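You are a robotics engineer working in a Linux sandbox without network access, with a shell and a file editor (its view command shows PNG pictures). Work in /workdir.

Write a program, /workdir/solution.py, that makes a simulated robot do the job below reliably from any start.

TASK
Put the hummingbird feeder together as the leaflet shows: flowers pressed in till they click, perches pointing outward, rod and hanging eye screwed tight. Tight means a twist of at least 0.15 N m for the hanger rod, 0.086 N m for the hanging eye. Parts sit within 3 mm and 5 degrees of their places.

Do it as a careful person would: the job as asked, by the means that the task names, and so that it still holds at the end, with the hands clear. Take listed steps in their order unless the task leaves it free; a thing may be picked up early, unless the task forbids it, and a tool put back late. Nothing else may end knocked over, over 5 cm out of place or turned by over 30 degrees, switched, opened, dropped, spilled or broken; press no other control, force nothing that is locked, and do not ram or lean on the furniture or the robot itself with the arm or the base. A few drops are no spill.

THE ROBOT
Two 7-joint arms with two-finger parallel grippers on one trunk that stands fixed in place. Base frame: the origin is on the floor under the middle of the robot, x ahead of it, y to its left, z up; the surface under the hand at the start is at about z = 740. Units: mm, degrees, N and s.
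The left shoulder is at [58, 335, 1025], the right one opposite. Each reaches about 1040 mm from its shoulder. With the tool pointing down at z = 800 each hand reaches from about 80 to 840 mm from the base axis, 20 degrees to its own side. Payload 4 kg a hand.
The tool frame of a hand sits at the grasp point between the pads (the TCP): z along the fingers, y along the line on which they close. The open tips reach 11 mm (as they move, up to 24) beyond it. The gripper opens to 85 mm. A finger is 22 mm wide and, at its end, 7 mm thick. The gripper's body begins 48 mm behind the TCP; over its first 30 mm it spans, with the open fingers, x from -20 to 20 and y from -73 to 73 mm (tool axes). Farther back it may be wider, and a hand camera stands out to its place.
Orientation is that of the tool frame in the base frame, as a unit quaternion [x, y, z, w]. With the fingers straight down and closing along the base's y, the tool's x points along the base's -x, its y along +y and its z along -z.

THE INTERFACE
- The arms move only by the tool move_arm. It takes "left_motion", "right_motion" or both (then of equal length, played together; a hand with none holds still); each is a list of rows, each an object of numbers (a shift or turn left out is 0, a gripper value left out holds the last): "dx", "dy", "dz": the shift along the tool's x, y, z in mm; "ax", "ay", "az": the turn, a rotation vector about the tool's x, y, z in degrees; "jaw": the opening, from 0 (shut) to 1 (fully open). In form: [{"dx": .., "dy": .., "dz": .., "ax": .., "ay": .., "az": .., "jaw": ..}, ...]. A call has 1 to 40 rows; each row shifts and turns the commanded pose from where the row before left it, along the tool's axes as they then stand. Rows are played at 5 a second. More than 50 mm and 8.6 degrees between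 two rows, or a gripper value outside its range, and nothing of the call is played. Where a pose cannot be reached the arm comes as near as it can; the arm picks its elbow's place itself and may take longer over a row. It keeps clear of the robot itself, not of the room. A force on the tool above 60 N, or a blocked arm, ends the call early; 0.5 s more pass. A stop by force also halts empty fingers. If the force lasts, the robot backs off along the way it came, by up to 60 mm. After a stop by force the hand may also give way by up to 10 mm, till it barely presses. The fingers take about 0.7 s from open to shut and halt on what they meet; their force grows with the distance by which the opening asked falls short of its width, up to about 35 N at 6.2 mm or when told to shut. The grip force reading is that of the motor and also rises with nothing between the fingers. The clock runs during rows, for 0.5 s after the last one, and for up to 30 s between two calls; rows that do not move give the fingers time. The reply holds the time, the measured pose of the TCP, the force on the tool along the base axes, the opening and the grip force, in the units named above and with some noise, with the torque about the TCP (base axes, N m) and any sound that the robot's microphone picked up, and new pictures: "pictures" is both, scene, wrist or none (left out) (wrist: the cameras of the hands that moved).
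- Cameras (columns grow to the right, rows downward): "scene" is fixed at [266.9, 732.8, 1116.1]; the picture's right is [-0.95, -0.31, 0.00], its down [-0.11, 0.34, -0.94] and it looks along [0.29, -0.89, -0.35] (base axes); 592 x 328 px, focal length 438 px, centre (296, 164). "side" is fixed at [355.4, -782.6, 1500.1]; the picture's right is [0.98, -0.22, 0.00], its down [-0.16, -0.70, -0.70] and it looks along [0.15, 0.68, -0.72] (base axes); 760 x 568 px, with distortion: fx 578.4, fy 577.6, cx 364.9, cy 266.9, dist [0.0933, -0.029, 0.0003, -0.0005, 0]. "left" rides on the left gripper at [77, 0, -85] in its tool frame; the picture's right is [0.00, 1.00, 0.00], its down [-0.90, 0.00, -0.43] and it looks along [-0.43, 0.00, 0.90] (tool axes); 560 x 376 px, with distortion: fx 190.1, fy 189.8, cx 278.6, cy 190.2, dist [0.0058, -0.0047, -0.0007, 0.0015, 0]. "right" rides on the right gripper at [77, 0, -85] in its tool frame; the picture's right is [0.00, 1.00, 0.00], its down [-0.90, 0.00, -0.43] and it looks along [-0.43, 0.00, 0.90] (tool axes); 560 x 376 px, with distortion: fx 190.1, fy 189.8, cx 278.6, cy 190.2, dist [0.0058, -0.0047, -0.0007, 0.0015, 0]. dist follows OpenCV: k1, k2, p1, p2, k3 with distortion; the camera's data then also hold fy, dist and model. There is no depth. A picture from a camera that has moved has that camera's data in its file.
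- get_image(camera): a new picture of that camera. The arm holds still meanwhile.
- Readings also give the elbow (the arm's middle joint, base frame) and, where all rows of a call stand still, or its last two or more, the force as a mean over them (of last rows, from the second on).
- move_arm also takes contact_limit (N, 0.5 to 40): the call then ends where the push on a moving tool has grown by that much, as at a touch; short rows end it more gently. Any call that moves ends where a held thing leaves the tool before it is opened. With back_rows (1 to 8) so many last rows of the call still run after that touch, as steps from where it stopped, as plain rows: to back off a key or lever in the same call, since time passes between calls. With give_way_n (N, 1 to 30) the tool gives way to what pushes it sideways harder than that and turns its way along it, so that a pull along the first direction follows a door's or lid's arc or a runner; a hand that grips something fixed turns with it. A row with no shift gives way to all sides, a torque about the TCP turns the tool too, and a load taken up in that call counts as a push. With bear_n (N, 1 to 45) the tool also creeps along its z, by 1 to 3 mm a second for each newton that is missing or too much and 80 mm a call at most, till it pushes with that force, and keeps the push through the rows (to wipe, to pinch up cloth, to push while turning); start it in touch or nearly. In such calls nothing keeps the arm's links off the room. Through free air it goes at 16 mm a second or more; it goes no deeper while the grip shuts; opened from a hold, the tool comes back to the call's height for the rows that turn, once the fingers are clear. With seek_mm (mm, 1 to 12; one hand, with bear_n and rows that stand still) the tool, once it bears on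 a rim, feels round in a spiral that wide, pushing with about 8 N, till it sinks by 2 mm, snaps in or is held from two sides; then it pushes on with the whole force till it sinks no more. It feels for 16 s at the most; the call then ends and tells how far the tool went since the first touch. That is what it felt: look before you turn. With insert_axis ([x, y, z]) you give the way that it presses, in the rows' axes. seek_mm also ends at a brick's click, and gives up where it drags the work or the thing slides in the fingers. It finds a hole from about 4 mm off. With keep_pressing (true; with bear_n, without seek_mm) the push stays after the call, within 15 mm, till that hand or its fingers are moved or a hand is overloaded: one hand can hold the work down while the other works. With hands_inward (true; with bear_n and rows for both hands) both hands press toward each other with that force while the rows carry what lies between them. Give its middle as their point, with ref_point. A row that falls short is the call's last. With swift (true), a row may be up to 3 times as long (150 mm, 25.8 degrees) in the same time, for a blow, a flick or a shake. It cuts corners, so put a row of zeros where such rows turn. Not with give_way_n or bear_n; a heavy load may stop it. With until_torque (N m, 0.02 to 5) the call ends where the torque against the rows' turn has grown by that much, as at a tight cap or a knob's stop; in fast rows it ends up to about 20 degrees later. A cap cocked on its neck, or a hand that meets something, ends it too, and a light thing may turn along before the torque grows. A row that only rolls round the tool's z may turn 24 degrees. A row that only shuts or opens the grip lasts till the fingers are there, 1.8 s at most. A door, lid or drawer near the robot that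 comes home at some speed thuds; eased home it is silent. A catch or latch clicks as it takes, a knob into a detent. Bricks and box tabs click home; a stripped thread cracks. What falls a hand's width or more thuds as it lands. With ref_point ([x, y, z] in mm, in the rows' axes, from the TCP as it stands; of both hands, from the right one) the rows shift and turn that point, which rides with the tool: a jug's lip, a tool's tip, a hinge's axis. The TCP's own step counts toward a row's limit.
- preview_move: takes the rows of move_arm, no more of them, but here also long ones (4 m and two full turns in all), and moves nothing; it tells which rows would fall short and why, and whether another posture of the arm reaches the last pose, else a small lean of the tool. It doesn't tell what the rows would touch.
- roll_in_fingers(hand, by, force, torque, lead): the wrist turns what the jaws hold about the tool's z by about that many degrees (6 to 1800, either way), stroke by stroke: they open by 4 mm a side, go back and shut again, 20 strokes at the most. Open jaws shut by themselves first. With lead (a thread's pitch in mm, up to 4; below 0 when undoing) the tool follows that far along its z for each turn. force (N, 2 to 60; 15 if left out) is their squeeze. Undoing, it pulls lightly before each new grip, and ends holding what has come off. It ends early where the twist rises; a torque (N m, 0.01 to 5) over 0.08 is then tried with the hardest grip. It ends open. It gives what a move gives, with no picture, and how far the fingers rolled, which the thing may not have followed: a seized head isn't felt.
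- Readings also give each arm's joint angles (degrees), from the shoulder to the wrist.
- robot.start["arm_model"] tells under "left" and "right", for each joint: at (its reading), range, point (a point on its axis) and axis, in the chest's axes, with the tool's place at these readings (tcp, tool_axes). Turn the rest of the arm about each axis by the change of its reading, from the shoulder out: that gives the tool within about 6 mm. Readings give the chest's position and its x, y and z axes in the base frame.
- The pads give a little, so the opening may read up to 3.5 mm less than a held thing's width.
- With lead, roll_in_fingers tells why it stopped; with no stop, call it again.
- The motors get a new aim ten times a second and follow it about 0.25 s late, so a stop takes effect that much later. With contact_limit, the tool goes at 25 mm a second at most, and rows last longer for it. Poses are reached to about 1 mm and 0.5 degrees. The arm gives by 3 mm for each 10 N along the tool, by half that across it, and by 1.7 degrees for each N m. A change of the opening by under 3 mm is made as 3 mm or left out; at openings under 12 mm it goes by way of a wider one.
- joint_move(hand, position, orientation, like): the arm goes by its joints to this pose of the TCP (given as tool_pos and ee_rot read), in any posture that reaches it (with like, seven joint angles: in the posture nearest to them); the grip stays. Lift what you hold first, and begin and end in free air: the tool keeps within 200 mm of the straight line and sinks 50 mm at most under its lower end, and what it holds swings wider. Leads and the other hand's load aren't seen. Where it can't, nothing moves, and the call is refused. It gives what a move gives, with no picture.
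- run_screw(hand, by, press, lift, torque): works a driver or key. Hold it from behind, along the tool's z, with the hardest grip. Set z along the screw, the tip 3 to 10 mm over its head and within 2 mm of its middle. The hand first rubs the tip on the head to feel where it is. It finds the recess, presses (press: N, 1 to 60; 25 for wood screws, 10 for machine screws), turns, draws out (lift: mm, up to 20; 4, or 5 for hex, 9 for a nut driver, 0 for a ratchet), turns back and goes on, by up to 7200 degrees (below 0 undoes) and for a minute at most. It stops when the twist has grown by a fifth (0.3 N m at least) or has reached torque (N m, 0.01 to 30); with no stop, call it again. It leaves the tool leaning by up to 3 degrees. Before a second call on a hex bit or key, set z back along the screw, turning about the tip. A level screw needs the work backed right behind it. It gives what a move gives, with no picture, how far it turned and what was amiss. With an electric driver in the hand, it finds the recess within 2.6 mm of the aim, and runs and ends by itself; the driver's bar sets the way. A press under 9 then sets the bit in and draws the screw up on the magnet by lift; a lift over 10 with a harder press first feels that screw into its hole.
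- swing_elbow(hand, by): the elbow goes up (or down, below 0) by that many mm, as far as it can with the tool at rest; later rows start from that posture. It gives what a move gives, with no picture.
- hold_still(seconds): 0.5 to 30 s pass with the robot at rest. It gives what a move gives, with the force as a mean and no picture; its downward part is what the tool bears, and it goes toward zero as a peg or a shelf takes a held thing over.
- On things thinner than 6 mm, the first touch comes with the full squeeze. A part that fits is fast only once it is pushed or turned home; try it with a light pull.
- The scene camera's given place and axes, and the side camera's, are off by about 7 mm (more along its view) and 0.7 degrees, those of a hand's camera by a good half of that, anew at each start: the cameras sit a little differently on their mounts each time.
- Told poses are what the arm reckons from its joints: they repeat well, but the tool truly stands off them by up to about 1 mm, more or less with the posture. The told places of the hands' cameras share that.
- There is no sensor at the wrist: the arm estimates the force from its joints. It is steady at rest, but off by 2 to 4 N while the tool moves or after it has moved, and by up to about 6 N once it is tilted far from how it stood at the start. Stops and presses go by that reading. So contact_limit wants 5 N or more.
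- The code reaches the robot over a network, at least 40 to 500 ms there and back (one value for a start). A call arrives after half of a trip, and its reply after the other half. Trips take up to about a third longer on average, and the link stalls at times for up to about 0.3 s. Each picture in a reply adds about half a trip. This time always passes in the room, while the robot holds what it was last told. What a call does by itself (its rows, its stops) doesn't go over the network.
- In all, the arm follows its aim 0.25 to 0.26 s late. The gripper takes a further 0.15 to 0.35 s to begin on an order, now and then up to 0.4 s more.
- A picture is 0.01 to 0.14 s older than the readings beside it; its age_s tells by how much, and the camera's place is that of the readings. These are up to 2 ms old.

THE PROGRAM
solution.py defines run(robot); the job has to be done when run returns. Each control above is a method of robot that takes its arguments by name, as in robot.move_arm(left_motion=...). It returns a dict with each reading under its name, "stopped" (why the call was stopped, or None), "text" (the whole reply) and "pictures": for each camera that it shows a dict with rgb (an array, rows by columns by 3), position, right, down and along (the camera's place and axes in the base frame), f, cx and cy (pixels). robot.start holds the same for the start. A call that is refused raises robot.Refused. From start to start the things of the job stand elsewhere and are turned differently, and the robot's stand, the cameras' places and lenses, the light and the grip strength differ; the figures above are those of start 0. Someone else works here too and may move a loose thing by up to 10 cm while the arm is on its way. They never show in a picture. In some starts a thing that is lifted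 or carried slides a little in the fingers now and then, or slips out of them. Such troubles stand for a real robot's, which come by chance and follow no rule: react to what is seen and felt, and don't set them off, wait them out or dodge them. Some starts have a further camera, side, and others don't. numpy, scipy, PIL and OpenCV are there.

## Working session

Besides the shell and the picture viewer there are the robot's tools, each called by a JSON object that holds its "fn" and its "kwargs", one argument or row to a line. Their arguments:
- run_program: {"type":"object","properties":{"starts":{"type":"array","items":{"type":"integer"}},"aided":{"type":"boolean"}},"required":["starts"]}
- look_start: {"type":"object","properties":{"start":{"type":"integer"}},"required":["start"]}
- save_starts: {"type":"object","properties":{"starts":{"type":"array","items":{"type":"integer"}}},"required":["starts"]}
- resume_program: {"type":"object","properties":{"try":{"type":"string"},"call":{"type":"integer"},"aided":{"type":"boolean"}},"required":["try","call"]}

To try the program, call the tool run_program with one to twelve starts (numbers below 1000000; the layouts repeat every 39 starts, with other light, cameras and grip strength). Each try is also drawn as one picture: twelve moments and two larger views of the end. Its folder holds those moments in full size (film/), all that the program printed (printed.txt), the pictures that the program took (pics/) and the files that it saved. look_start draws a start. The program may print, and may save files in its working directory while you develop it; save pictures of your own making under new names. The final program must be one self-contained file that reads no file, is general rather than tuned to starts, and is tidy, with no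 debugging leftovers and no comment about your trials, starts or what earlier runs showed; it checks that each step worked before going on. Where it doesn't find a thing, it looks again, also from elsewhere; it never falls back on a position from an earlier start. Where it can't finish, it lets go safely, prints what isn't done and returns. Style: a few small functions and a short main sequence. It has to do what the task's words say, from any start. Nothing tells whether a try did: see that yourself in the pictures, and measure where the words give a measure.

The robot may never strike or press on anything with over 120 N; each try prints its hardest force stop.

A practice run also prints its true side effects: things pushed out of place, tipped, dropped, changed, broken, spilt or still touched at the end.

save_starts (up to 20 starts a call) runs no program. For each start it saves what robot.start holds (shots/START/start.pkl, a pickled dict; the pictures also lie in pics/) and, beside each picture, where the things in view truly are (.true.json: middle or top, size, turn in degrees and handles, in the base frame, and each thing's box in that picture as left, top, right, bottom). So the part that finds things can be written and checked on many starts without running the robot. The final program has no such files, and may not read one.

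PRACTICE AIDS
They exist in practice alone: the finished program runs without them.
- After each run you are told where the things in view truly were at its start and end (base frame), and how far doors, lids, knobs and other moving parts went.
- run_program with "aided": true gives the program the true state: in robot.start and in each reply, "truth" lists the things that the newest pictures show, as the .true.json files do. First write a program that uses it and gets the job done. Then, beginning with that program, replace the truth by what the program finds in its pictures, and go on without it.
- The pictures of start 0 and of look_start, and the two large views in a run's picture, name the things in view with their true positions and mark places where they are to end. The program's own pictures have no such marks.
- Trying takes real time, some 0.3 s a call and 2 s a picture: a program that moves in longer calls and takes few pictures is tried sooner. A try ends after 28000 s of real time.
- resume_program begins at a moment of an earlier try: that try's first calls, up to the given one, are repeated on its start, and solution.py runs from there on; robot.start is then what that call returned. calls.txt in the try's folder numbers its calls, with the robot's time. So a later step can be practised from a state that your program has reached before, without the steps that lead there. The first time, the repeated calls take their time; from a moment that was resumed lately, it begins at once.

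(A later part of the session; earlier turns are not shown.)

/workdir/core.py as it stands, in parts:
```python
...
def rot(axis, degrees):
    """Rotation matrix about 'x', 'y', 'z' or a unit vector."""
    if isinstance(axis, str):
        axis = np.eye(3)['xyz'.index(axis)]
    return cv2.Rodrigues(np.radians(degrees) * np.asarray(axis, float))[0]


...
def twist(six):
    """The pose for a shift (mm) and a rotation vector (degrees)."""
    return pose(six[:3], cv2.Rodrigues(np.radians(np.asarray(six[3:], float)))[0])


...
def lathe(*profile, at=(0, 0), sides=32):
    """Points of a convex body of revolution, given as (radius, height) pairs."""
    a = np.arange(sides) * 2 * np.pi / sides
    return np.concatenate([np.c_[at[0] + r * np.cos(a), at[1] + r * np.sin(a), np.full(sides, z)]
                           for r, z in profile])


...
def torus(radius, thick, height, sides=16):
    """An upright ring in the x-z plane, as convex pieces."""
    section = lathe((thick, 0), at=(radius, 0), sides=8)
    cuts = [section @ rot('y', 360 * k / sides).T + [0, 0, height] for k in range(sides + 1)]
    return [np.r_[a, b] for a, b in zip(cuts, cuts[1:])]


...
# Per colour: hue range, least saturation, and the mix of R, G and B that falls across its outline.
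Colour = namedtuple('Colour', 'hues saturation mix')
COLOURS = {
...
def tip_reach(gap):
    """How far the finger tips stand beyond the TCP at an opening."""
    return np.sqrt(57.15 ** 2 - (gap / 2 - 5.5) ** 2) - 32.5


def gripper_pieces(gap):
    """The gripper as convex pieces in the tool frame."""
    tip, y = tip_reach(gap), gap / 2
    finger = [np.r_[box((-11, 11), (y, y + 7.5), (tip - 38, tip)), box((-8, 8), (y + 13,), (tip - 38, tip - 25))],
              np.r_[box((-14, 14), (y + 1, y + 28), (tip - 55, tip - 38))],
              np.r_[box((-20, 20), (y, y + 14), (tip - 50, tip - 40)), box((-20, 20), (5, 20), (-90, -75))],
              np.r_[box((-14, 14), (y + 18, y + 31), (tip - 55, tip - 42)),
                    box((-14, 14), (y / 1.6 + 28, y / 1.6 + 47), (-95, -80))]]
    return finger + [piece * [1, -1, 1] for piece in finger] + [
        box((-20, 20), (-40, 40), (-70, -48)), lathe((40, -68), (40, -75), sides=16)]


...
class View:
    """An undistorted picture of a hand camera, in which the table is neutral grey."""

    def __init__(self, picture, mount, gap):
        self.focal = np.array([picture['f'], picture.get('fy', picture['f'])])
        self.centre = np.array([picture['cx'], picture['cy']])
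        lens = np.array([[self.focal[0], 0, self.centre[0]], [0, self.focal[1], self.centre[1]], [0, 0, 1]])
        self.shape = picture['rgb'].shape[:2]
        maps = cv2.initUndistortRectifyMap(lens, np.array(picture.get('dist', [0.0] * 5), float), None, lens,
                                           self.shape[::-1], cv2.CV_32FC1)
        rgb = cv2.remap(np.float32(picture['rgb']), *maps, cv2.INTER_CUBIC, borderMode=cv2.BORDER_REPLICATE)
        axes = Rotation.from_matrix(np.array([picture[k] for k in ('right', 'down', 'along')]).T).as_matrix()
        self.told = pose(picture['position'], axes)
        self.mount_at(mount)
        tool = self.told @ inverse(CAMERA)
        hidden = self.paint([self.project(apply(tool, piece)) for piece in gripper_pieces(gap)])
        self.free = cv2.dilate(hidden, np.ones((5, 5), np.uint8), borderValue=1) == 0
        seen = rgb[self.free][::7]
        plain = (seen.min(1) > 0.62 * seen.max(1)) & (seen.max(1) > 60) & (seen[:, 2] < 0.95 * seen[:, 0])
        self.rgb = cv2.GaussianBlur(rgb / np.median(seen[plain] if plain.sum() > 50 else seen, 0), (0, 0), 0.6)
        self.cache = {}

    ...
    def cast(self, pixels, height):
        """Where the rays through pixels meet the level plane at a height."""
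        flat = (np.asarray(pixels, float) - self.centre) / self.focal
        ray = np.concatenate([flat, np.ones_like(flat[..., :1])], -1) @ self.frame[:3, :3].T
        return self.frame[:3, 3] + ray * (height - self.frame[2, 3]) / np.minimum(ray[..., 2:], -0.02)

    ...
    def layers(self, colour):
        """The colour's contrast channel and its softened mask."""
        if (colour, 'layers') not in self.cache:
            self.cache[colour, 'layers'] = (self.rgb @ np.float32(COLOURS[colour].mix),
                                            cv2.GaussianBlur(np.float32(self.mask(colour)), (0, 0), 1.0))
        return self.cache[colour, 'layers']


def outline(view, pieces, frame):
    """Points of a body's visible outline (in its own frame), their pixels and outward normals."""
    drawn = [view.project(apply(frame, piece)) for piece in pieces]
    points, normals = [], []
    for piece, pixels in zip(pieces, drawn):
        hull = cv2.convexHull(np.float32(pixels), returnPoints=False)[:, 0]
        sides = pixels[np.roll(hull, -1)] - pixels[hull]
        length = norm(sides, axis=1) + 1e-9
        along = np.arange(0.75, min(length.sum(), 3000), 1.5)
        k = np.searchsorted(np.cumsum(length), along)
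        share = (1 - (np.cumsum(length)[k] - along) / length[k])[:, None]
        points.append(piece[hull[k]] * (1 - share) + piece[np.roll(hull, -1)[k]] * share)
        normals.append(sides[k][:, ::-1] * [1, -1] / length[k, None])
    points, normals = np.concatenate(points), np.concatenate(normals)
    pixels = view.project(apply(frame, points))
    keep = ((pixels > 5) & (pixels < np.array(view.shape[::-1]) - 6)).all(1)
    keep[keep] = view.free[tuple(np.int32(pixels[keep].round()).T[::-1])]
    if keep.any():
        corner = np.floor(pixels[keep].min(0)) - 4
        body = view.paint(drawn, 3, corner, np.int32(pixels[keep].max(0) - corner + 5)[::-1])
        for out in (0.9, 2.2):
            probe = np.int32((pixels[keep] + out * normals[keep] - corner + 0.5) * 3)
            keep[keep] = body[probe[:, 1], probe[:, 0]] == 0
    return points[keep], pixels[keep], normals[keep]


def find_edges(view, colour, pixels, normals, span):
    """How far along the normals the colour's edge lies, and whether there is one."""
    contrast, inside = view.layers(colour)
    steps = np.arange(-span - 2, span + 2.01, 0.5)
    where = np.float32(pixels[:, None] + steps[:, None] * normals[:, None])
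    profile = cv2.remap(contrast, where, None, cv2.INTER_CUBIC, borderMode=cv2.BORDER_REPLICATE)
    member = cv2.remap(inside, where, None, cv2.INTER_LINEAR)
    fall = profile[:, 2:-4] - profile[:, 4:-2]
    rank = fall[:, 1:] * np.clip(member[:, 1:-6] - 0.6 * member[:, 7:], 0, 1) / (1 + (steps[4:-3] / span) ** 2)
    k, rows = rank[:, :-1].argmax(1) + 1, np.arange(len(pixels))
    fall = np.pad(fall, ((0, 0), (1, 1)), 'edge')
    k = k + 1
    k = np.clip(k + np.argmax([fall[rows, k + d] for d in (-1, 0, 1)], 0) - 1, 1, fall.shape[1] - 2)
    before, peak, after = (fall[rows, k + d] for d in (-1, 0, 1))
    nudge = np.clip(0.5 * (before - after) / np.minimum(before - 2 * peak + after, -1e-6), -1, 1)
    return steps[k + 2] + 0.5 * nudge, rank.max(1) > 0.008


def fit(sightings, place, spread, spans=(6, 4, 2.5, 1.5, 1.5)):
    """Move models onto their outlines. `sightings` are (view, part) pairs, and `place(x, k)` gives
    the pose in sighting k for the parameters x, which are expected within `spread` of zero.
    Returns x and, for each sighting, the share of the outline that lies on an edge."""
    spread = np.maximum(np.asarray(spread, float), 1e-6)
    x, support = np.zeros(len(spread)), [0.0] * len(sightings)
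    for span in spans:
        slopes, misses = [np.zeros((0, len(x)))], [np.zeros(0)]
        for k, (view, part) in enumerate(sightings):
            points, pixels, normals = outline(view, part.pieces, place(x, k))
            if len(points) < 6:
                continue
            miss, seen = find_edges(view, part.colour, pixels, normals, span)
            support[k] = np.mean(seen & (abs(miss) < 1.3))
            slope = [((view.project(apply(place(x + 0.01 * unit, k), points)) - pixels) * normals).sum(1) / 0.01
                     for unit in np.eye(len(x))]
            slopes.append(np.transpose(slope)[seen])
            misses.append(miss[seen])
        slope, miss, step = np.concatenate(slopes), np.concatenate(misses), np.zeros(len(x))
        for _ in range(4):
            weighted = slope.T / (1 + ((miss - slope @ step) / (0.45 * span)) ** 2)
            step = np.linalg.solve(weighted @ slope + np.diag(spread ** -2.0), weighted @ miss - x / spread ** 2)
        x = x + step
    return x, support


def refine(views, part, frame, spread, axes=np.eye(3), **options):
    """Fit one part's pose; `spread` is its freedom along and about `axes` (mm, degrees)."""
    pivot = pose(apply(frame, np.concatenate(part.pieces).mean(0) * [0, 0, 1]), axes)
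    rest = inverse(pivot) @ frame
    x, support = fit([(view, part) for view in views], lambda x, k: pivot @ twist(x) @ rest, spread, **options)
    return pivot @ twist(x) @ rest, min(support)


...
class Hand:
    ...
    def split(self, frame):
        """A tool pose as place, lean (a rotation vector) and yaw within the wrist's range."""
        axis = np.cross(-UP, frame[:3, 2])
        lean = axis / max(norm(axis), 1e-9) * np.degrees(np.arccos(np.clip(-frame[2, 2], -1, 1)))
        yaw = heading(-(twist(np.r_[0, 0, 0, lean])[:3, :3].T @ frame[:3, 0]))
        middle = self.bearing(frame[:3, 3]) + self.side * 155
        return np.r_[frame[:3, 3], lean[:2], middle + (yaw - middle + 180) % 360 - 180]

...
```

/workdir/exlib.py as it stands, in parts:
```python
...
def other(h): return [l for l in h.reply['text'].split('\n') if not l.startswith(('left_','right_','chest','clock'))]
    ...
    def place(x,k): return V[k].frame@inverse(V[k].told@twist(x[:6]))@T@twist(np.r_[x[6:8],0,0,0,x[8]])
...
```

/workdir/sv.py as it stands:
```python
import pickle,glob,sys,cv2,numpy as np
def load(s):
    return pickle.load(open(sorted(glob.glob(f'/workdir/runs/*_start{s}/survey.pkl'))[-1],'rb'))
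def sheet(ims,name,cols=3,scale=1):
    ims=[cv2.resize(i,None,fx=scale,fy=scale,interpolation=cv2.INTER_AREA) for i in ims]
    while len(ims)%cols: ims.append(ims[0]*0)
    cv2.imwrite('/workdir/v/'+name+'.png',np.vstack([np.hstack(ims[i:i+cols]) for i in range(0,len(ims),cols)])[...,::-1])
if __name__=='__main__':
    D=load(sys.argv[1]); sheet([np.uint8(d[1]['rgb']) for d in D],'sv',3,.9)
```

View /workdir/v/m.png

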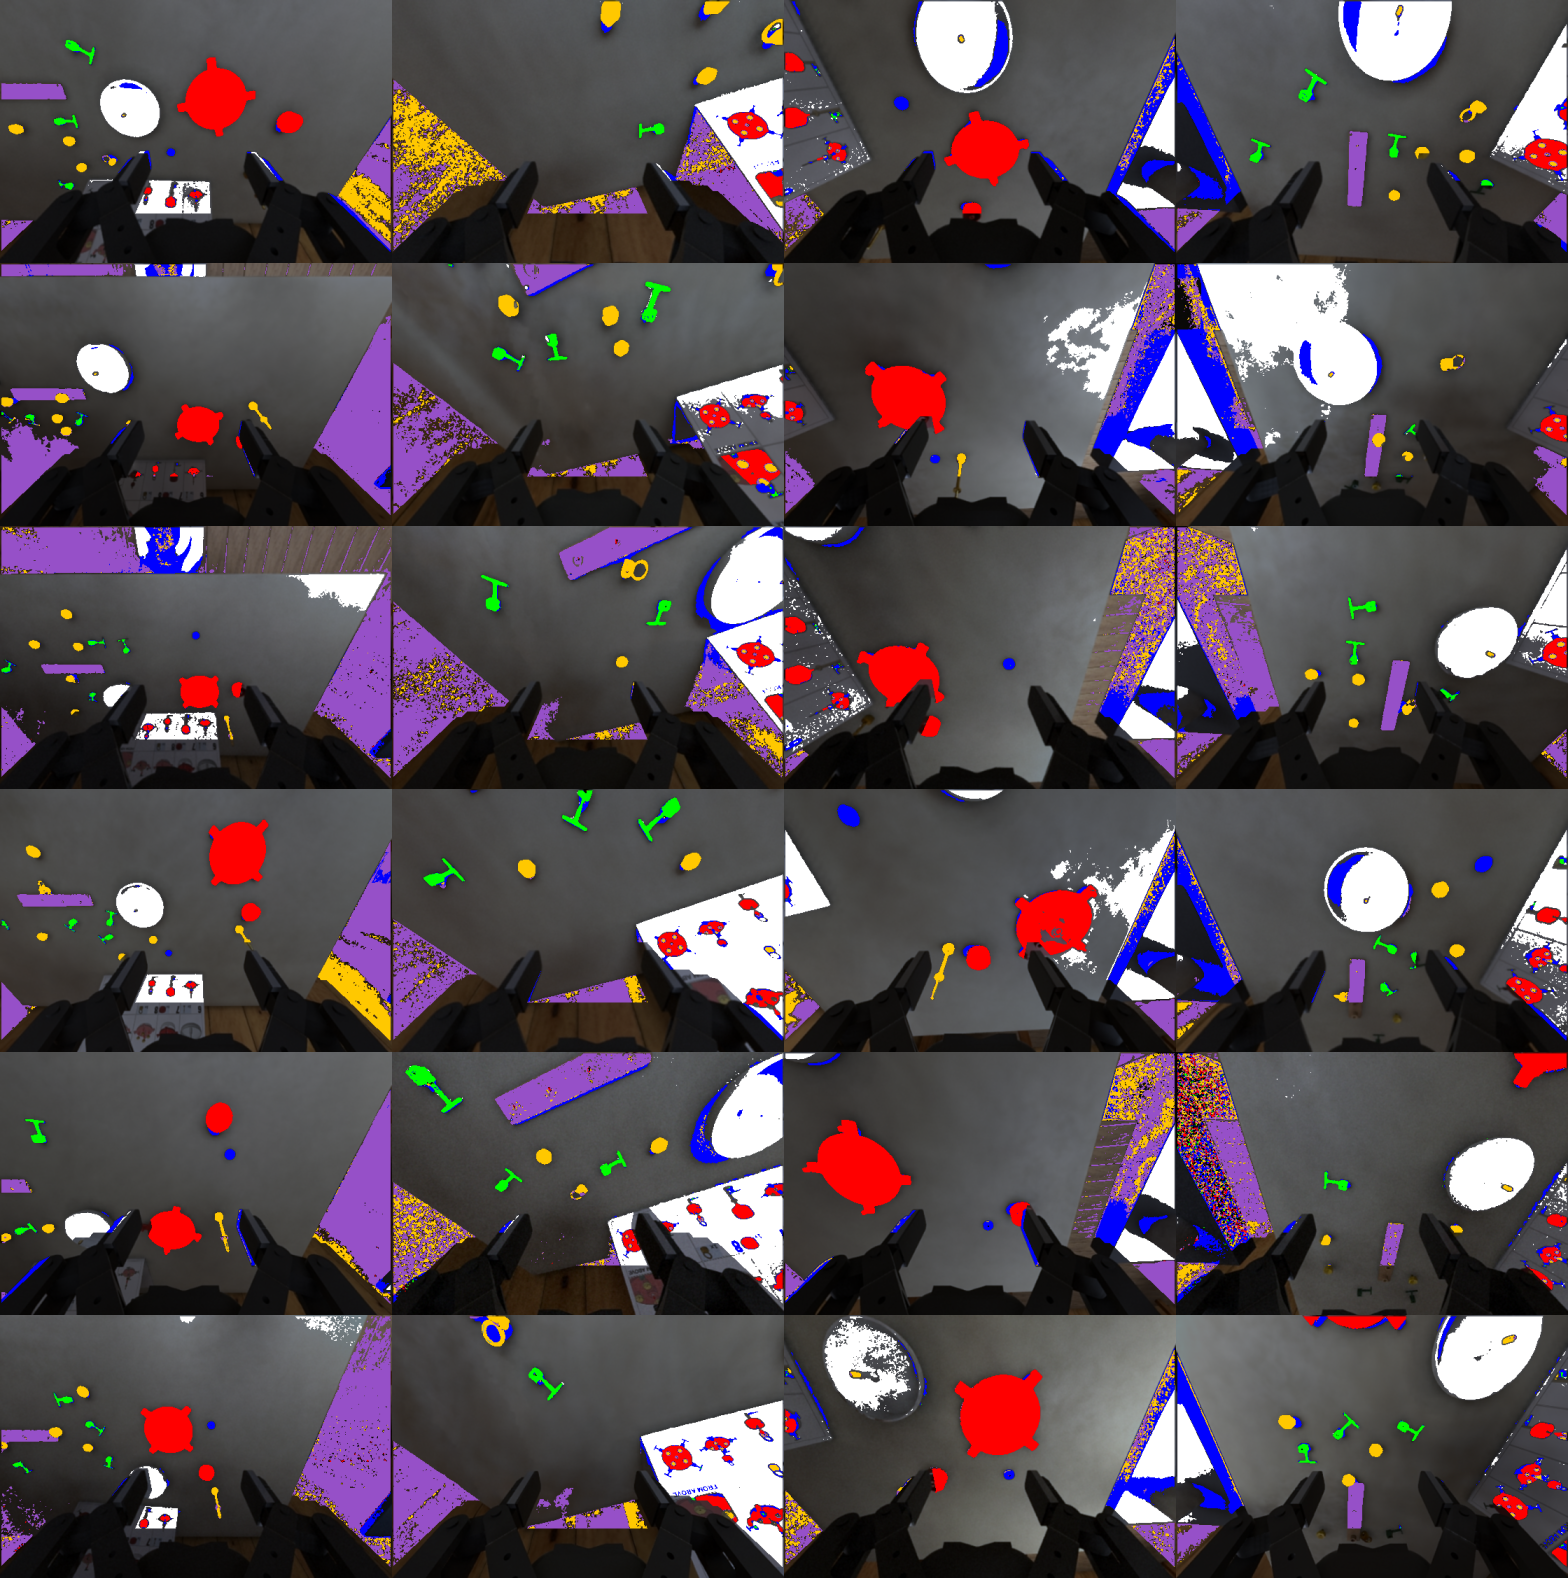

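```bash
cd /workdir && cat > see.py <<'E'
"""Puts the hummingbird feeder together: cover, flowers, perches, washer, rod, moat and eye.

The parts are found by fitting models to their outlines in the pictures of the hand cameras.
Grasps and paths are planned over a height map of all that stands on the table.
Poses are 4 x 4 matrices in the base frame; a part's origin is the middle of its foot.
"""
from collections import namedtuple
from functools import lru_cache
from itertools import product

import cv2
import numpy as np
from scipy.spatial.transform import Rotation

TABLE = 740.0
UP = np.array([0.0, 0.0, 1.0])
norm = np.linalg.norm


class Trouble(Exception):
    """A step did not work."""


# ---------------------------------------------------------------- geometry

def rot(axis, degrees):
    """Rotation matrix about 'x', 'y', 'z' or a unit vector."""
    if isinstance(axis, str):
        axis = np.eye(3)['xyz'.index(axis)]
    return cv2.Rodrigues(np.radians(degrees) * np.asarray(axis, float))[0]


def pose(place=(0, 0, 0), axes=np.eye(3)):
    frame = np.eye(4)
    frame[:3, :3], frame[:3, 3] = axes, place
    return frame


def apply(frame, points):
    return np.asarray(points, float) @ frame[:3, :3].T + frame[:3, 3]


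def inverse(frame):
    return pose(-frame[:3, :3].T @ frame[:3, 3], frame[:3, :3].T)


def shifted(frame, shift):
    return pose(frame[:3, 3] + shift, frame[:3, :3])


def twist(six):
    """The pose for a shift (mm) and a rotation vector (degrees)."""
    return pose(six[:3], cv2.Rodrigues(np.radians(np.asarray(six[3:], float)))[0])


def untwist(frame):
    return np.r_[frame[:3, 3], Rotation.from_matrix(frame[:3, :3]).as_rotvec(degrees=True)]


def heading(vector):
    return np.degrees(np.arctan2(vector[1], vector[0]))


def angle(a, b):
    return np.degrees(np.arccos(np.clip(a @ b, -1, 1)))


def apart(a, b):
    """The level distance between two poses."""
    return norm(a[:2, 3] - b[:2, 3])


def lathe(*profile, at=(0, 0), sides=32):
    """Points of a convex body of revolution, given as (radius, height) pairs."""
    a = np.arange(sides) * 2 * np.pi / sides
    return np.concatenate([np.c_[at[0] + r * np.cos(a), at[1] + r * np.sin(a), np.full(sides, z)]
                           for r, z in profile])


def box(xs, ys, zs):
    return np.array(list(product(xs, ys, zs)), float)


def fourfold(*pieces):
    return [piece @ rot('z', 90 * k).T for k in range(4) for piece in pieces]


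def torus(radius, thick, height, sides=16):
    """An upright ring in the x-z plane, as convex pieces."""
    section = lathe((thick, 0), at=(radius, 0), sides=8)
    cuts = [section @ rot('y', 360 * k / sides).T + [0, 0, height] for k in range(sides + 1)]
    return [np.r_[a, b] for a, b in zip(cuts, cuts[1:])]


# ---------------------------------------------------------------- the parts

class Part:
    """A shape of convex pieces. `rests` are the ways it can lie, as (tilt, spin about its axis);
    `yaws` are the turns in which it looks different when upright."""

    def __init__(self, name, colour, pieces, rests=(), yaws=(0,)):
        self.name, self.colour, self.pieces, self.yaws = name, colour, pieces, yaws
        self.points = np.concatenate(pieces)
        self.middle = np.array([0, 0, self.points[:, 2].max() / 2])
        self.rests = [np.eye(3)] + [rot('x', tilt) @ rot('z', spin) for tilt, spin in rests]

    def lying(self, axes, place, floor=TABLE):
        """The pose on a floor with these axes, the middle over a place."""
        return pose((*(place[:2] - (axes @ self.middle)[:2]), floor - (self.points @ axes[2]).min()), axes)


ROUND = range(0, 360, 20)
BOWL = Part('bowl', 'white', [lathe((50, 0), (66, 11), (69.5, 24), (69.6, 37), sides=64),
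                              lathe((7, 36), (7, 37), sides=12), lathe((3.7, 37), (3.7, 64), (2.7, 76), sides=12)])
COVER = Part('cover', 'red', [lathe((75.3, 0.5), (75.3, 10.8), sides=72), lathe((16, 11), (16, 29))]
             + fourfold(box((60, 97.9), (-9.5, 9.5), (6.1, 10.8)), box((83.2, 89.8), (-3.3, 3.3), (11, 26)),
                        lathe((9, 11), (9, 22), at=(47, 0), sides=12)), yaws=range(0, 90, 10))
FLOWER = Part('flower', 'gold', [lathe((2.8, 0), (3.8, 3), (3.8, 12), sides=12),
                                 lathe((12.3, 11), (12.7, 19), (12, 19.8))], [(50, 0), (90, 0), (180, 0)])
PERCH = Part('perch', 'green', [box((-8, 8), (-8, 8), (0, 16)), box((8, 37), (-2.75, 2.75), (0.5, 5)),
                                lathe((1.3, -20.8), (2.65, -18.6), (2.65, 18.6), (1.3, 20.8), sides=10)
                                @ rot('x', 90).T + [37.5, 0, 2.65]], [(160, -90), (90, 16), (-90, -16)], ROUND)
WASHER = Part('washer', 'black', [lathe((12.4, 0), (12.9, 0.5), (12.9, 7.5), (12.4, 8))], [(90, 0)])
ROD = Part('rod', 'gold', [lathe((11.4, 0), (12.4, 1), (12.4, 14.2), (11.4, 15.2)),
                           lathe((3.7, 15), (3.7, 87), sides=12), lathe((8.7, 87), (8.7, 90)),
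                           lathe((2.7, 90), (2.7, 128.5), sides=12)], [(93, 0)])
MOAT = Part('moat', 'red', [lathe((24.2, 0), (26.9, 2.8), (26.9, 25.5), (26.2, 26.2), sides=48),
                            lathe((7, 26), (7, 30), sides=12)], [(90, 0), (169, 0)])
EYE = Part('eye', 'gold', [lathe((10.7, 0), (11.7, 1), (11.7, 12.6), (11.2, 13.2)),
                           lathe((8, 13), (5, 16), sides=12)] + torus(11.9, 2.1, 27.4),
           [(90, 0), (90, 45), (90, -45)], range(0, 180, 20))
RACK = Part('rack', 'wood', [box((-100, 100), (-17.5, 17.5), (0, 6))]
            + [lathe((8, 6), (8, 17), at=(x, 0), sides=12) for x in (-75, -25, 25, 75)], yaws=range(0, 180, 10))
LEAFLET = Part('leaflet', 'white', [np.r_[box([k * 13.5], (-210, 210), [k * 26.5]),
                                          box([k * 13.5 + 13.5], (-210, 210), [k * 26.5 + 26.5])]
                                    for k in range(10)])
LOOSE = (COVER, BOWL, MOAT, PERCH, WASHER, ROD, EYE, FLOWER)

# Per colour: hue range, least saturation, and the mix of R, G and B that falls across its outline.
Colour = namedtuple('Colour', 'hues saturation mix')
COLOURS = {
    'red': Colour((-40, 12), 0.2, (1, -1, 0)),
    'wood': Colour((12, 31), 0.25, (1, 0, -1)),
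    'gold': Colour((32, 66), 0.30, (0, 1, -1)),
    'green': Colour((75, 195), 0.10, (-1, 0, 0)),
    'white': Colour((195, 290), 0.07, (-0.7, 0, 1)),
    'black': Colour((-60, 300), 0.0, (-1, 0, 0)),
}


def tip_reach(gap):
    """How far the finger tips stand beyond the TCP at an opening."""
    return np.sqrt(57.15 ** 2 - (gap / 2 - 5.5) ** 2) - 32.5


def gripper_pieces(gap):
    """The gripper as convex pieces in the tool frame."""
    tip, y = tip_reach(gap), gap / 2
    finger = [np.r_[box((-11, 11), (y, y + 7.5), (tip - 38, tip)), box((-8, 8), (y + 13,), (tip - 38, tip - 25))],
              box((-14, 14), (y + 1, y + 28), (tip - 55, tip - 38)),
              np.r_[box((-20, 20), (y, y + 14), (tip - 50, tip - 40)), box((-20, 20), (5, 20), (-90, -75))],
              np.r_[box((-14, 14), (y + 18, y + 31), (tip - 55, tip - 42)),
                    box((-14, 14), (y / 1.6 + 28, y / 1.6 + 47), (-95, -80))]]
    return finger + [piece * [1, -1, 1] for piece in finger] + [
        box((-20, 20), (-40, 40), (-70, -48)), lathe((40, -68), (40, -75), sides=16)]


# ---------------------------------------------------------------- pictures

CAMERA = pose((77, 0, -85), rot('y', -25.4) @ rot('z', 90))


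def on_table(places):
    return (abs(places[..., 0] - 580) < 380) & (abs(places[..., 1]) < 700)


class View:
    """An undistorted picture of a hand camera, in which the table is neutral grey."""

    def __init__(self, picture, mount, gap):
        self.focal = np.array([picture['f'], picture.get('fy', picture['f'])])
        self.centre = np.array([picture['cx'], picture['cy']])
        lens = np.array([[self.focal[0], 0, self.centre[0]], [0, self.focal[1], self.centre[1]], [0, 0, 1]])
        self.shape = picture['rgb'].shape[:2]
        maps = cv2.initUndistortRectifyMap(lens, np.array(picture.get('dist', [0.0] * 5), float), None, lens,
                                           self.shape[::-1], cv2.CV_32FC1)
        rgb = cv2.remap(np.float32(picture['rgb']), *maps, cv2.INTER_CUBIC, borderMode=cv2.BORDER_REPLICATE)
        axes = Rotation.from_matrix(np.array([picture[k] for k in ('right', 'down', 'along')]).T).as_matrix()
        self.told = pose(picture['position'], axes)
        self.mount_at(mount)
        self.free = np.zeros(self.shape, bool)
        self.free[2:-2, 2:-2] = True
        self.hide(gripper_pieces(gap), self.told @ inverse(CAMERA))
        self.rgb = cv2.GaussianBlur(rgb / self.table_colour(np.maximum(cv2.blur(rgb, (5, 5)), 1)), (0, 0), 0.6)
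        self.cache = {}

    def mount_at(self, mount):
        self.frame = self.told @ mount
        self.back = inverse(self.frame)

    def table_colour(self, rgb):
        """The table's colour at each pixel; its tint drifts smoothly with shade and glare."""
        pixels = np.indices(self.shape)[::-1].transpose(1, 2, 0)
        u, v = np.float32((pixels - self.centre) / self.shape[::-1] * 2).transpose(2, 0, 1)
        terms = np.dstack([u ** 0, u, v, u * u, u * v, v * v])
        plain = self.free & (rgb.min(2) > 0.55 * rgb.max(2)) & (rgb.max(2) > 35) & (rgb[..., 2] < 0.97 * rgb[..., 0])
        plain = (plain & on_table(self.cast(pixels, TABLE)))[::6, ::6]
        plain |= plain.sum() < 60
        seen, basis = rgb[::6, ::6][plain], terms[::6, ::6][plain]
        tint = np.log(seen / seen[:, 1:2])
        drift = np.vstack([np.median(tint, 0), np.zeros((5, 3))])
        for _ in range(4):
            weighted = basis.T / (1 + (norm(tint - basis @ drift, axis=1) / 0.04) ** 4)
            drift = np.linalg.solve(weighted @ basis + np.diag([1e-3, 4, 4, 8, 8, 8]), weighted @ tint)
        return np.float32(np.median(seen[:, 1]) * np.exp(terms @ drift))

    def project(self, points):
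        local = apply(self.back, points)
        return local[..., :2] / np.maximum(local[..., 2:], 8.0) * self.focal + self.centre

    def cast(self, pixels, height):
        """Where the rays through pixels meet the level plane at a height."""
        flat = (np.asarray(pixels, float) - self.centre) / self.focal
        ray = np.concatenate([flat, np.ones_like(flat[..., :1])], -1) @ self.frame[:3, :3].T
        return self.frame[:3, 3] + ray * (height - self.frame[2, 3]) / np.minimum(ray[..., 2:], -0.02)

    def range(self, frame):
        return norm(frame[:3, 3] - self.frame[:3, 3])

    def paint(self, pieces, frame, fine=1, corner=(0, 0), shape=None):
        """A body's silhouette, in the whole picture or in a window of it."""
        mask = np.zeros(np.multiply(self.shape if shape is None else shape, fine), np.uint8)
        pixels = (self.project(apply(frame, np.concatenate(pieces))) - corner + 0.5) * fine - 0.5
        pixels = np.int32(np.round(np.clip(pixels, -2e3 * fine, 2e3 * fine) * 8))
        for piece in np.split(pixels, np.cumsum([len(piece) for piece in pieces])[:-1]):
            cv2.fillConvexPoly(mask, cv2.convexHull(piece), 1, shift=3)
        return mask

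    def hide(self, pieces, frame):
        self.free &= cv2.dilate(self.paint(pieces, frame), np.ones((5, 5), np.uint8)) == 0

    def sample(self, layer, points):
        """A layer's values where points appear, and zero where they are out of sight."""
        u, v = np.moveaxis(np.int32(np.clip(self.project(points).round(), 0, np.subtract(self.shape[::-1], 1))), -1, 0)
        return layer[v, u] * self.free[v, u]

    def shows(self, part, frame):
        """The share of a part that is in sight."""
        return self.sample(self.free, apply(frame, part.points)).mean()

    def mask(self, colour):
        if colour not in self.cache:
            hue, saturation, value = cv2.split(cv2.cvtColor(np.maximum(self.rgb, 1e-3), cv2.COLOR_RGB2HSV))
            (low, high), least, _ = COLOURS[colour]
            mask = ((hue - low) % 360 <= high - low) & (saturation >= least)
            if colour in ('green', 'black'):
                shade = value / cv2.blur(cv2.morphologyEx(value, cv2.MORPH_CLOSE, np.ones((71, 71))), (9, 9))
                green = (self.rgb[..., 1] > 1.15 * self.rgb[..., 0]) & (self.rgb[..., 1] > self.rgb[..., 2])
                mask &= shade < 0.85 if colour == 'green' else (shade < 0.5) & (saturation < 0.35) & ~green
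            self.cache[colour] = np.uint8(mask & (value > (0.4 if colour == 'white' else 0.04)))
        return self.cache[colour]

    def layers(self, colour):
        """The colour's contrast channel and its softened mask."""
        if (colour, 'layers') not in self.cache:
            self.cache[colour, 'layers'] = (self.rgb @ np.float32(COLOURS[colour].mix),
                                            cv2.GaussianBlur(np.float32(self.mask(colour)), (0, 0), 1.0))
        return self.cache[colour, 'layers']

    def blobs(self, colour):
        """The patches of a colour, as labels and their statistics."""
        mask = self.mask(colour) & self.free
        labels = cv2.connectedComponents(cv2.morphologyEx(mask, cv2.MORPH_CLOSE, np.ones((3, 3))))[1] * mask
        return labels, np.bincount(labels.ravel())

    def overlap(self, part, frame):
        """How well a part's silhouette and the patches of its colour under it cover each other."""
        labels, areas = self.blobs(part.colour)
        under = labels[(self.paint(part.pieces, frame) > 0) & self.free]
        both = np.count_nonzero(under)
        return both / (len(under) + areas[np.unique(under[under > 0])].sum() - both + 1)


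def outline(view, pieces, frame):
    """Points of a body's visible outline (in its own frame), their pixels and outward normals."""
    points, normals = [], []
    for piece in pieces:
        pixels = view.project(apply(frame, piece))
        hull = cv2.convexHull(np.float32(pixels), returnPoints=False)[:, 0]
        sides = pixels[np.roll(hull, -1)] - pixels[hull]
        length = norm(sides, axis=1) + 1e-9
        along = np.arange(0.75, min(length.sum(), 3000), 1.5)
        k = np.searchsorted(np.cumsum(length), along)
        share = (1 - (np.cumsum(length)[k] - along) / length[k])[:, None]
        points.append(piece[hull[k]] * (1 - share) + piece[np.roll(hull, -1)[k]] * share)
        normals.append(sides[k][:, ::-1] * [1, -1] / length[k, None])
    points, normals = np.concatenate(points), np.concatenate(normals)
    pixels = view.project(apply(frame, points))
    keep = view.sample(view.free, apply(frame, points))
    if keep.any():
        corner = np.floor(pixels[keep].min(0)) - 4
        body = view.paint(pieces, frame, 3, corner, np.int32(pixels[keep].max(0) - corner + 5)[::-1])
        for out in (0.9, 2.2):
            probe = np.int32((pixels[keep] + out * normals[keep] - corner + 0.5) * 3)
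            keep[keep] = body[probe[:, 1], probe[:, 0]] == 0
    return points[keep], pixels[keep], normals[keep]


def find_edges(view, colour, pixels, normals, span):
    """How far along the normals the colour's edge lies, and whether there is one."""
    contrast, inside = view.layers(colour)
    steps = np.arange(-span - 2, span + 2.01, 0.5)
    where = np.float32(pixels[:, None] + steps[:, None] * normals[:, None])
    profile = cv2.remap(contrast, where, None, cv2.INTER_CUBIC, borderMode=cv2.BORDER_REPLICATE)
    member = cv2.remap(inside, where, None, cv2.INTER_LINEAR)
    fall = profile[:, 2:-4] - profile[:, 4:-2]
    rank = fall[:, 1:] * np.clip(member[:, 1:-6] - 0.6 * member[:, 7:], 0, 1) / (1 + (steps[4:-3] / span) ** 2)
    k, rows = rank[:, :-1].argmax(1) + 2, np.arange(len(pixels))
    fall = np.pad(fall, ((0, 0), (1, 1)), 'edge')
    k = np.clip(k + np.argmax([fall[rows, k + d] for d in (-1, 0, 1)], 0) - 1, 1, fall.shape[1] - 2)
    before, peak, after = (fall[rows, k + d] for d in (-1, 0, 1))
    nudge = np.clip(0.5 * (before - after) / np.minimum(before - 2 * peak + after, -1e-6), -1, 1)
    return steps[k + 2] + 0.5 * nudge, rank.max(1) > 0.008


def fit(sightings, place, spread, spans=(6, 4, 2.5, 1.5, 1.5)):
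    """Move models onto their outlines. `sightings` are (view, part) pairs, and `place(x, k)` gives
    the pose in sighting k for the parameters x, which are expected within `spread` of zero.
    Returns x and, for each sighting, the share of the outline that lies on an edge."""
    spread = np.asarray(spread, float)
    x, loose, support = np.zeros(len(spread)), spread > 0, np.zeros(len(sightings))
    for span in spans:
        slopes, misses = [np.zeros((0, loose.sum()))], [np.zeros(0)]
        for k, (view, part) in enumerate(sightings):
            points, pixels, normals = outline(view, part.pieces, place(x, k))
            if len(points) < 6:
                continue
            miss, seen = find_edges(view, part.colour, pixels, normals, span)
            support[k] = np.mean(seen & (abs(miss) < 1.3))
            slope = [((view.project(apply(place(x + 0.01 * unit, k), points)) - pixels) * normals).sum(1) / 0.01
                     for unit in np.eye(len(x))[loose]]
            slopes.append(np.transpose(slope)[seen])
            misses.append(miss[seen])
        slope, miss, step = np.concatenate(slopes), np.concatenate(misses), np.zeros(loose.sum())
        stiffness = spread[loose] ** -2
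        for _ in range(4):
            weighted = slope.T / (1 + ((miss - slope @ step) / (0.45 * span)) ** 2)
            step = np.linalg.solve(weighted @ slope + np.diag(stiffness), weighted @ miss - stiffness * x[loose])
        x[loose] += step
    return x, support


def refine(views, part, frame, spread=(9, 9, 0, 0, 0, 12), axes=np.eye(3), **options):
    """Fit one part's pose; `spread` is its freedom along and about `axes` (mm, degrees)."""
    pivot = pose(apply(frame, part.middle), axes)
    rest = inverse(pivot) @ frame
    x, support = fit([(view, part) for view in views], lambda x, k: pivot @ twist(x) @ rest, spread, **options)
    return pivot @ twist(x) @ rest, support.mean()


# ---------------------------------------------------------------- finding things

Thing = namedtuple('Thing', 'part frame score')


def guesses(view, part, patch, floor):
    """Poses of a part on a floor that match a patch of pixels: the best for each way of lying."""
    corner = np.maximum(patch.min(0) - 25, 0)
    shape = (np.minimum(patch.max(0) + 25, view.shape[::-1]) - corner)[::-1]
    free = view.free[corner[1]:, corner[0]:][:shape[0], :shape[1]]
    centre, found = patch.mean(0), []
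    for rest in part.rests:
        matches = []
        for yaw in part.yaws if abs(rest[2, 2]) > 0.99 else ROUND:
            frame = part.lying(rot('z', yaw) @ rest, view.cast(centre, floor + 12), floor)
            for _ in range(3):
                body = view.paint(part.pieces, frame, 1, corner, shape) & free
                area = body.sum()
                if not 0.3 < area / len(patch) < 3:
                    break
                both = body[tuple((patch - corner).T[::-1])].sum()
                matches.append(Thing(part, frame, both / (area + len(patch) - both)))
                drawn = np.argwhere(body).mean(0)[::-1] + corner
                frame = shifted(frame, view.cast(centre, floor + 12) - view.cast(drawn, floor + 12))
            if not matches:
                break
        found += sorted(matches, key=lambda thing: -thing.score)[:1]
    return [thing for thing in found if thing.score > 0.4 and view.shows(part, thing.frame) > 0.6]


def confirm(views, part, frame, **options):
    """Fit a guess to the nearest views that show it, and rate the result."""
    views = sorted((view for view in views if view.shows(part, frame) > 0.6), key=lambda view: view.range(frame))[:3]
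    if not views:
        return Thing(part, frame, 0)
    frame, support = refine(views, part, frame, **options)
    return Thing(part, frame, np.mean([view.overlap(part, frame) for view in views]) * (0.5 + 0.5 * support))


def detect(view, views, parts, known=(), floor=TABLE):
    """The things that explain the coloured patches of a view, borne out by `views`."""
    things = []
    for colour in dict.fromkeys(part.colour for part in parts):
        labels, areas = view.blobs(colour)
        for thing in known:
            labels[cv2.dilate(view.paint(thing.part.pieces, thing.frame), np.ones((7, 7))) > 0] = 0
        for label in np.flatnonzero(areas[1:] > 20) + 1:
            patch = np.argwhere(labels == label)[:, ::-1]
            if len(patch) < max(20, 0.15 * areas[label]) or not on_table(view.cast(patch.mean(0), floor)):
                continue
            rivals = [guess for part in parts if part.colour == colour for guess in guesses(view, part, patch, floor)]
            rivals = [confirm(views, *guess[:2]) for guess in sorted(rivals, key=lambda guess: -guess.score)[:4]]
            things += sorted(rivals, key=lambda thing: -thing.score - 0.04 * (thing.frame[2, 2] > 0.99))[:1]
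    return [thing for thing in things if thing.score > 0.45]


def find_leaflet(views):
    """The leaflet's pose: the one that covers most paper and least bare table."""
    probes = box(np.linspace(-1.5, 6.5, 9), np.linspace(-275, 275, 12), [0]) @ [[13.5, 0, 26.5], [0, 1, 0], [0, 0, 0]]
    inside = np.where((probes[:, 0] > 0) & (abs(probes[:, 1]) < 210), 1, -1)
    probes[:, 2] = np.maximum(probes[:, 2], 0)
    frames = [pose((x, y, TABLE), rot('z', yaw))
              for x, y, yaw in product(range(680, 980, 15), range(-275, 276, 25), range(-20, 21, 5))]
    points = np.array([apply(frame, probes) for frame in frames])
    votes = sum(view.sample(2.0 * (view.mask('white') | view.mask('red')) - 0.8, points) for view in views)
    return refine(views, LEAFLET, frames[np.argmax(votes @ inside)], (20, 20, 0, 0, 0, 4), spans=(12, 8, 5, 3))[0]


def calibrate(views):
    """How a camera sits on its mount: the pose with which its views agree on where things stand."""
    seen = [(view, thing) for view in views for thing in detect(view, [view], LOOSE)
            if thing.frame[2, 2] > 0.99 and thing.score > 0.55 and view.range(thing.frame) < 430]
    things, sightings = [], []
    for view, thing in seen:
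        same = [k for k, other in enumerate(things) if other.part is thing.part and apart(other.frame, thing.frame) < 35]
        things += [] if same else [thing]
        sightings.append((view, thing, same[0] if same else len(things) - 1))
    ...
E
cat > t7.py <<'E'
from see import *
from sv import *
import time
np.set_printoptions(precision=2,suppress=True,linewidth=150)
ims=[]
for s in(16,18,19,24,29,38):
    D=load(s); t=time.time()
    V=[View(d[1],np.eye(4),d[2]) for d in D]; t1=time.time()
    L=find_leaflet(V); tr=[t for d in D for t in d[3] if 'leaf' in t['name']][:1]
    print(s,round(t1-t,1),round(time.time()-t1,1),apply(L,(96,0,133)),heading(L[:,0])-90,[(t['centre'],t['yaw']) for t in tr])
    for k in(0,4,7,11):
        v=V[k]
        im=np.clip(v.rgb*110,0,255)*.7
        for c,col in dict(black=(0,0,255),white=(255,255,255),red=(255,0,0),wood=(150,80,200),gold=(255,200,0),green=(0,255,0)).items():
            im[(v.mask(c)>0)&v.free]=col
        for p in outline(v,LEAFLET.pieces,L)[1]: im[int(p[1]+.5),int(p[0]+.5)]=(0,255,255)
        ims.append(np.uint8(im))
sheet(ims,'m',4,.7)
E
python3 t7.py
```

```text
16 0.7 0.7 [883.53  13.34 873.  ] -90.80161488484119 [([888.0, 9.0, 873.0], -91.0)]
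18 0.9 0.7 [962.88 -17.01 873.  ] -89.87452157298694 []
19 0.6 0.7 [915.56  61.79 873.  ] -87.66868286132802 [([915.0, 65.0, 873.0], -87.0)]
24 0.6 0.7 [ 929.8  -101.79  873.  ] -87.98068313375067 [([917.0, -110.0, 873.0], -89.0)]
29 0.6 0.7 [790.89  12.71 873.  ] -95.11996076441807 [([1001.0, -197.0, 873.0], -87.0)]
38 0.6 0.6 [911.03 -99.98 873.  ] -94.5835336678317 [([905.0, -99.0, 873.0], -95.0)]
```

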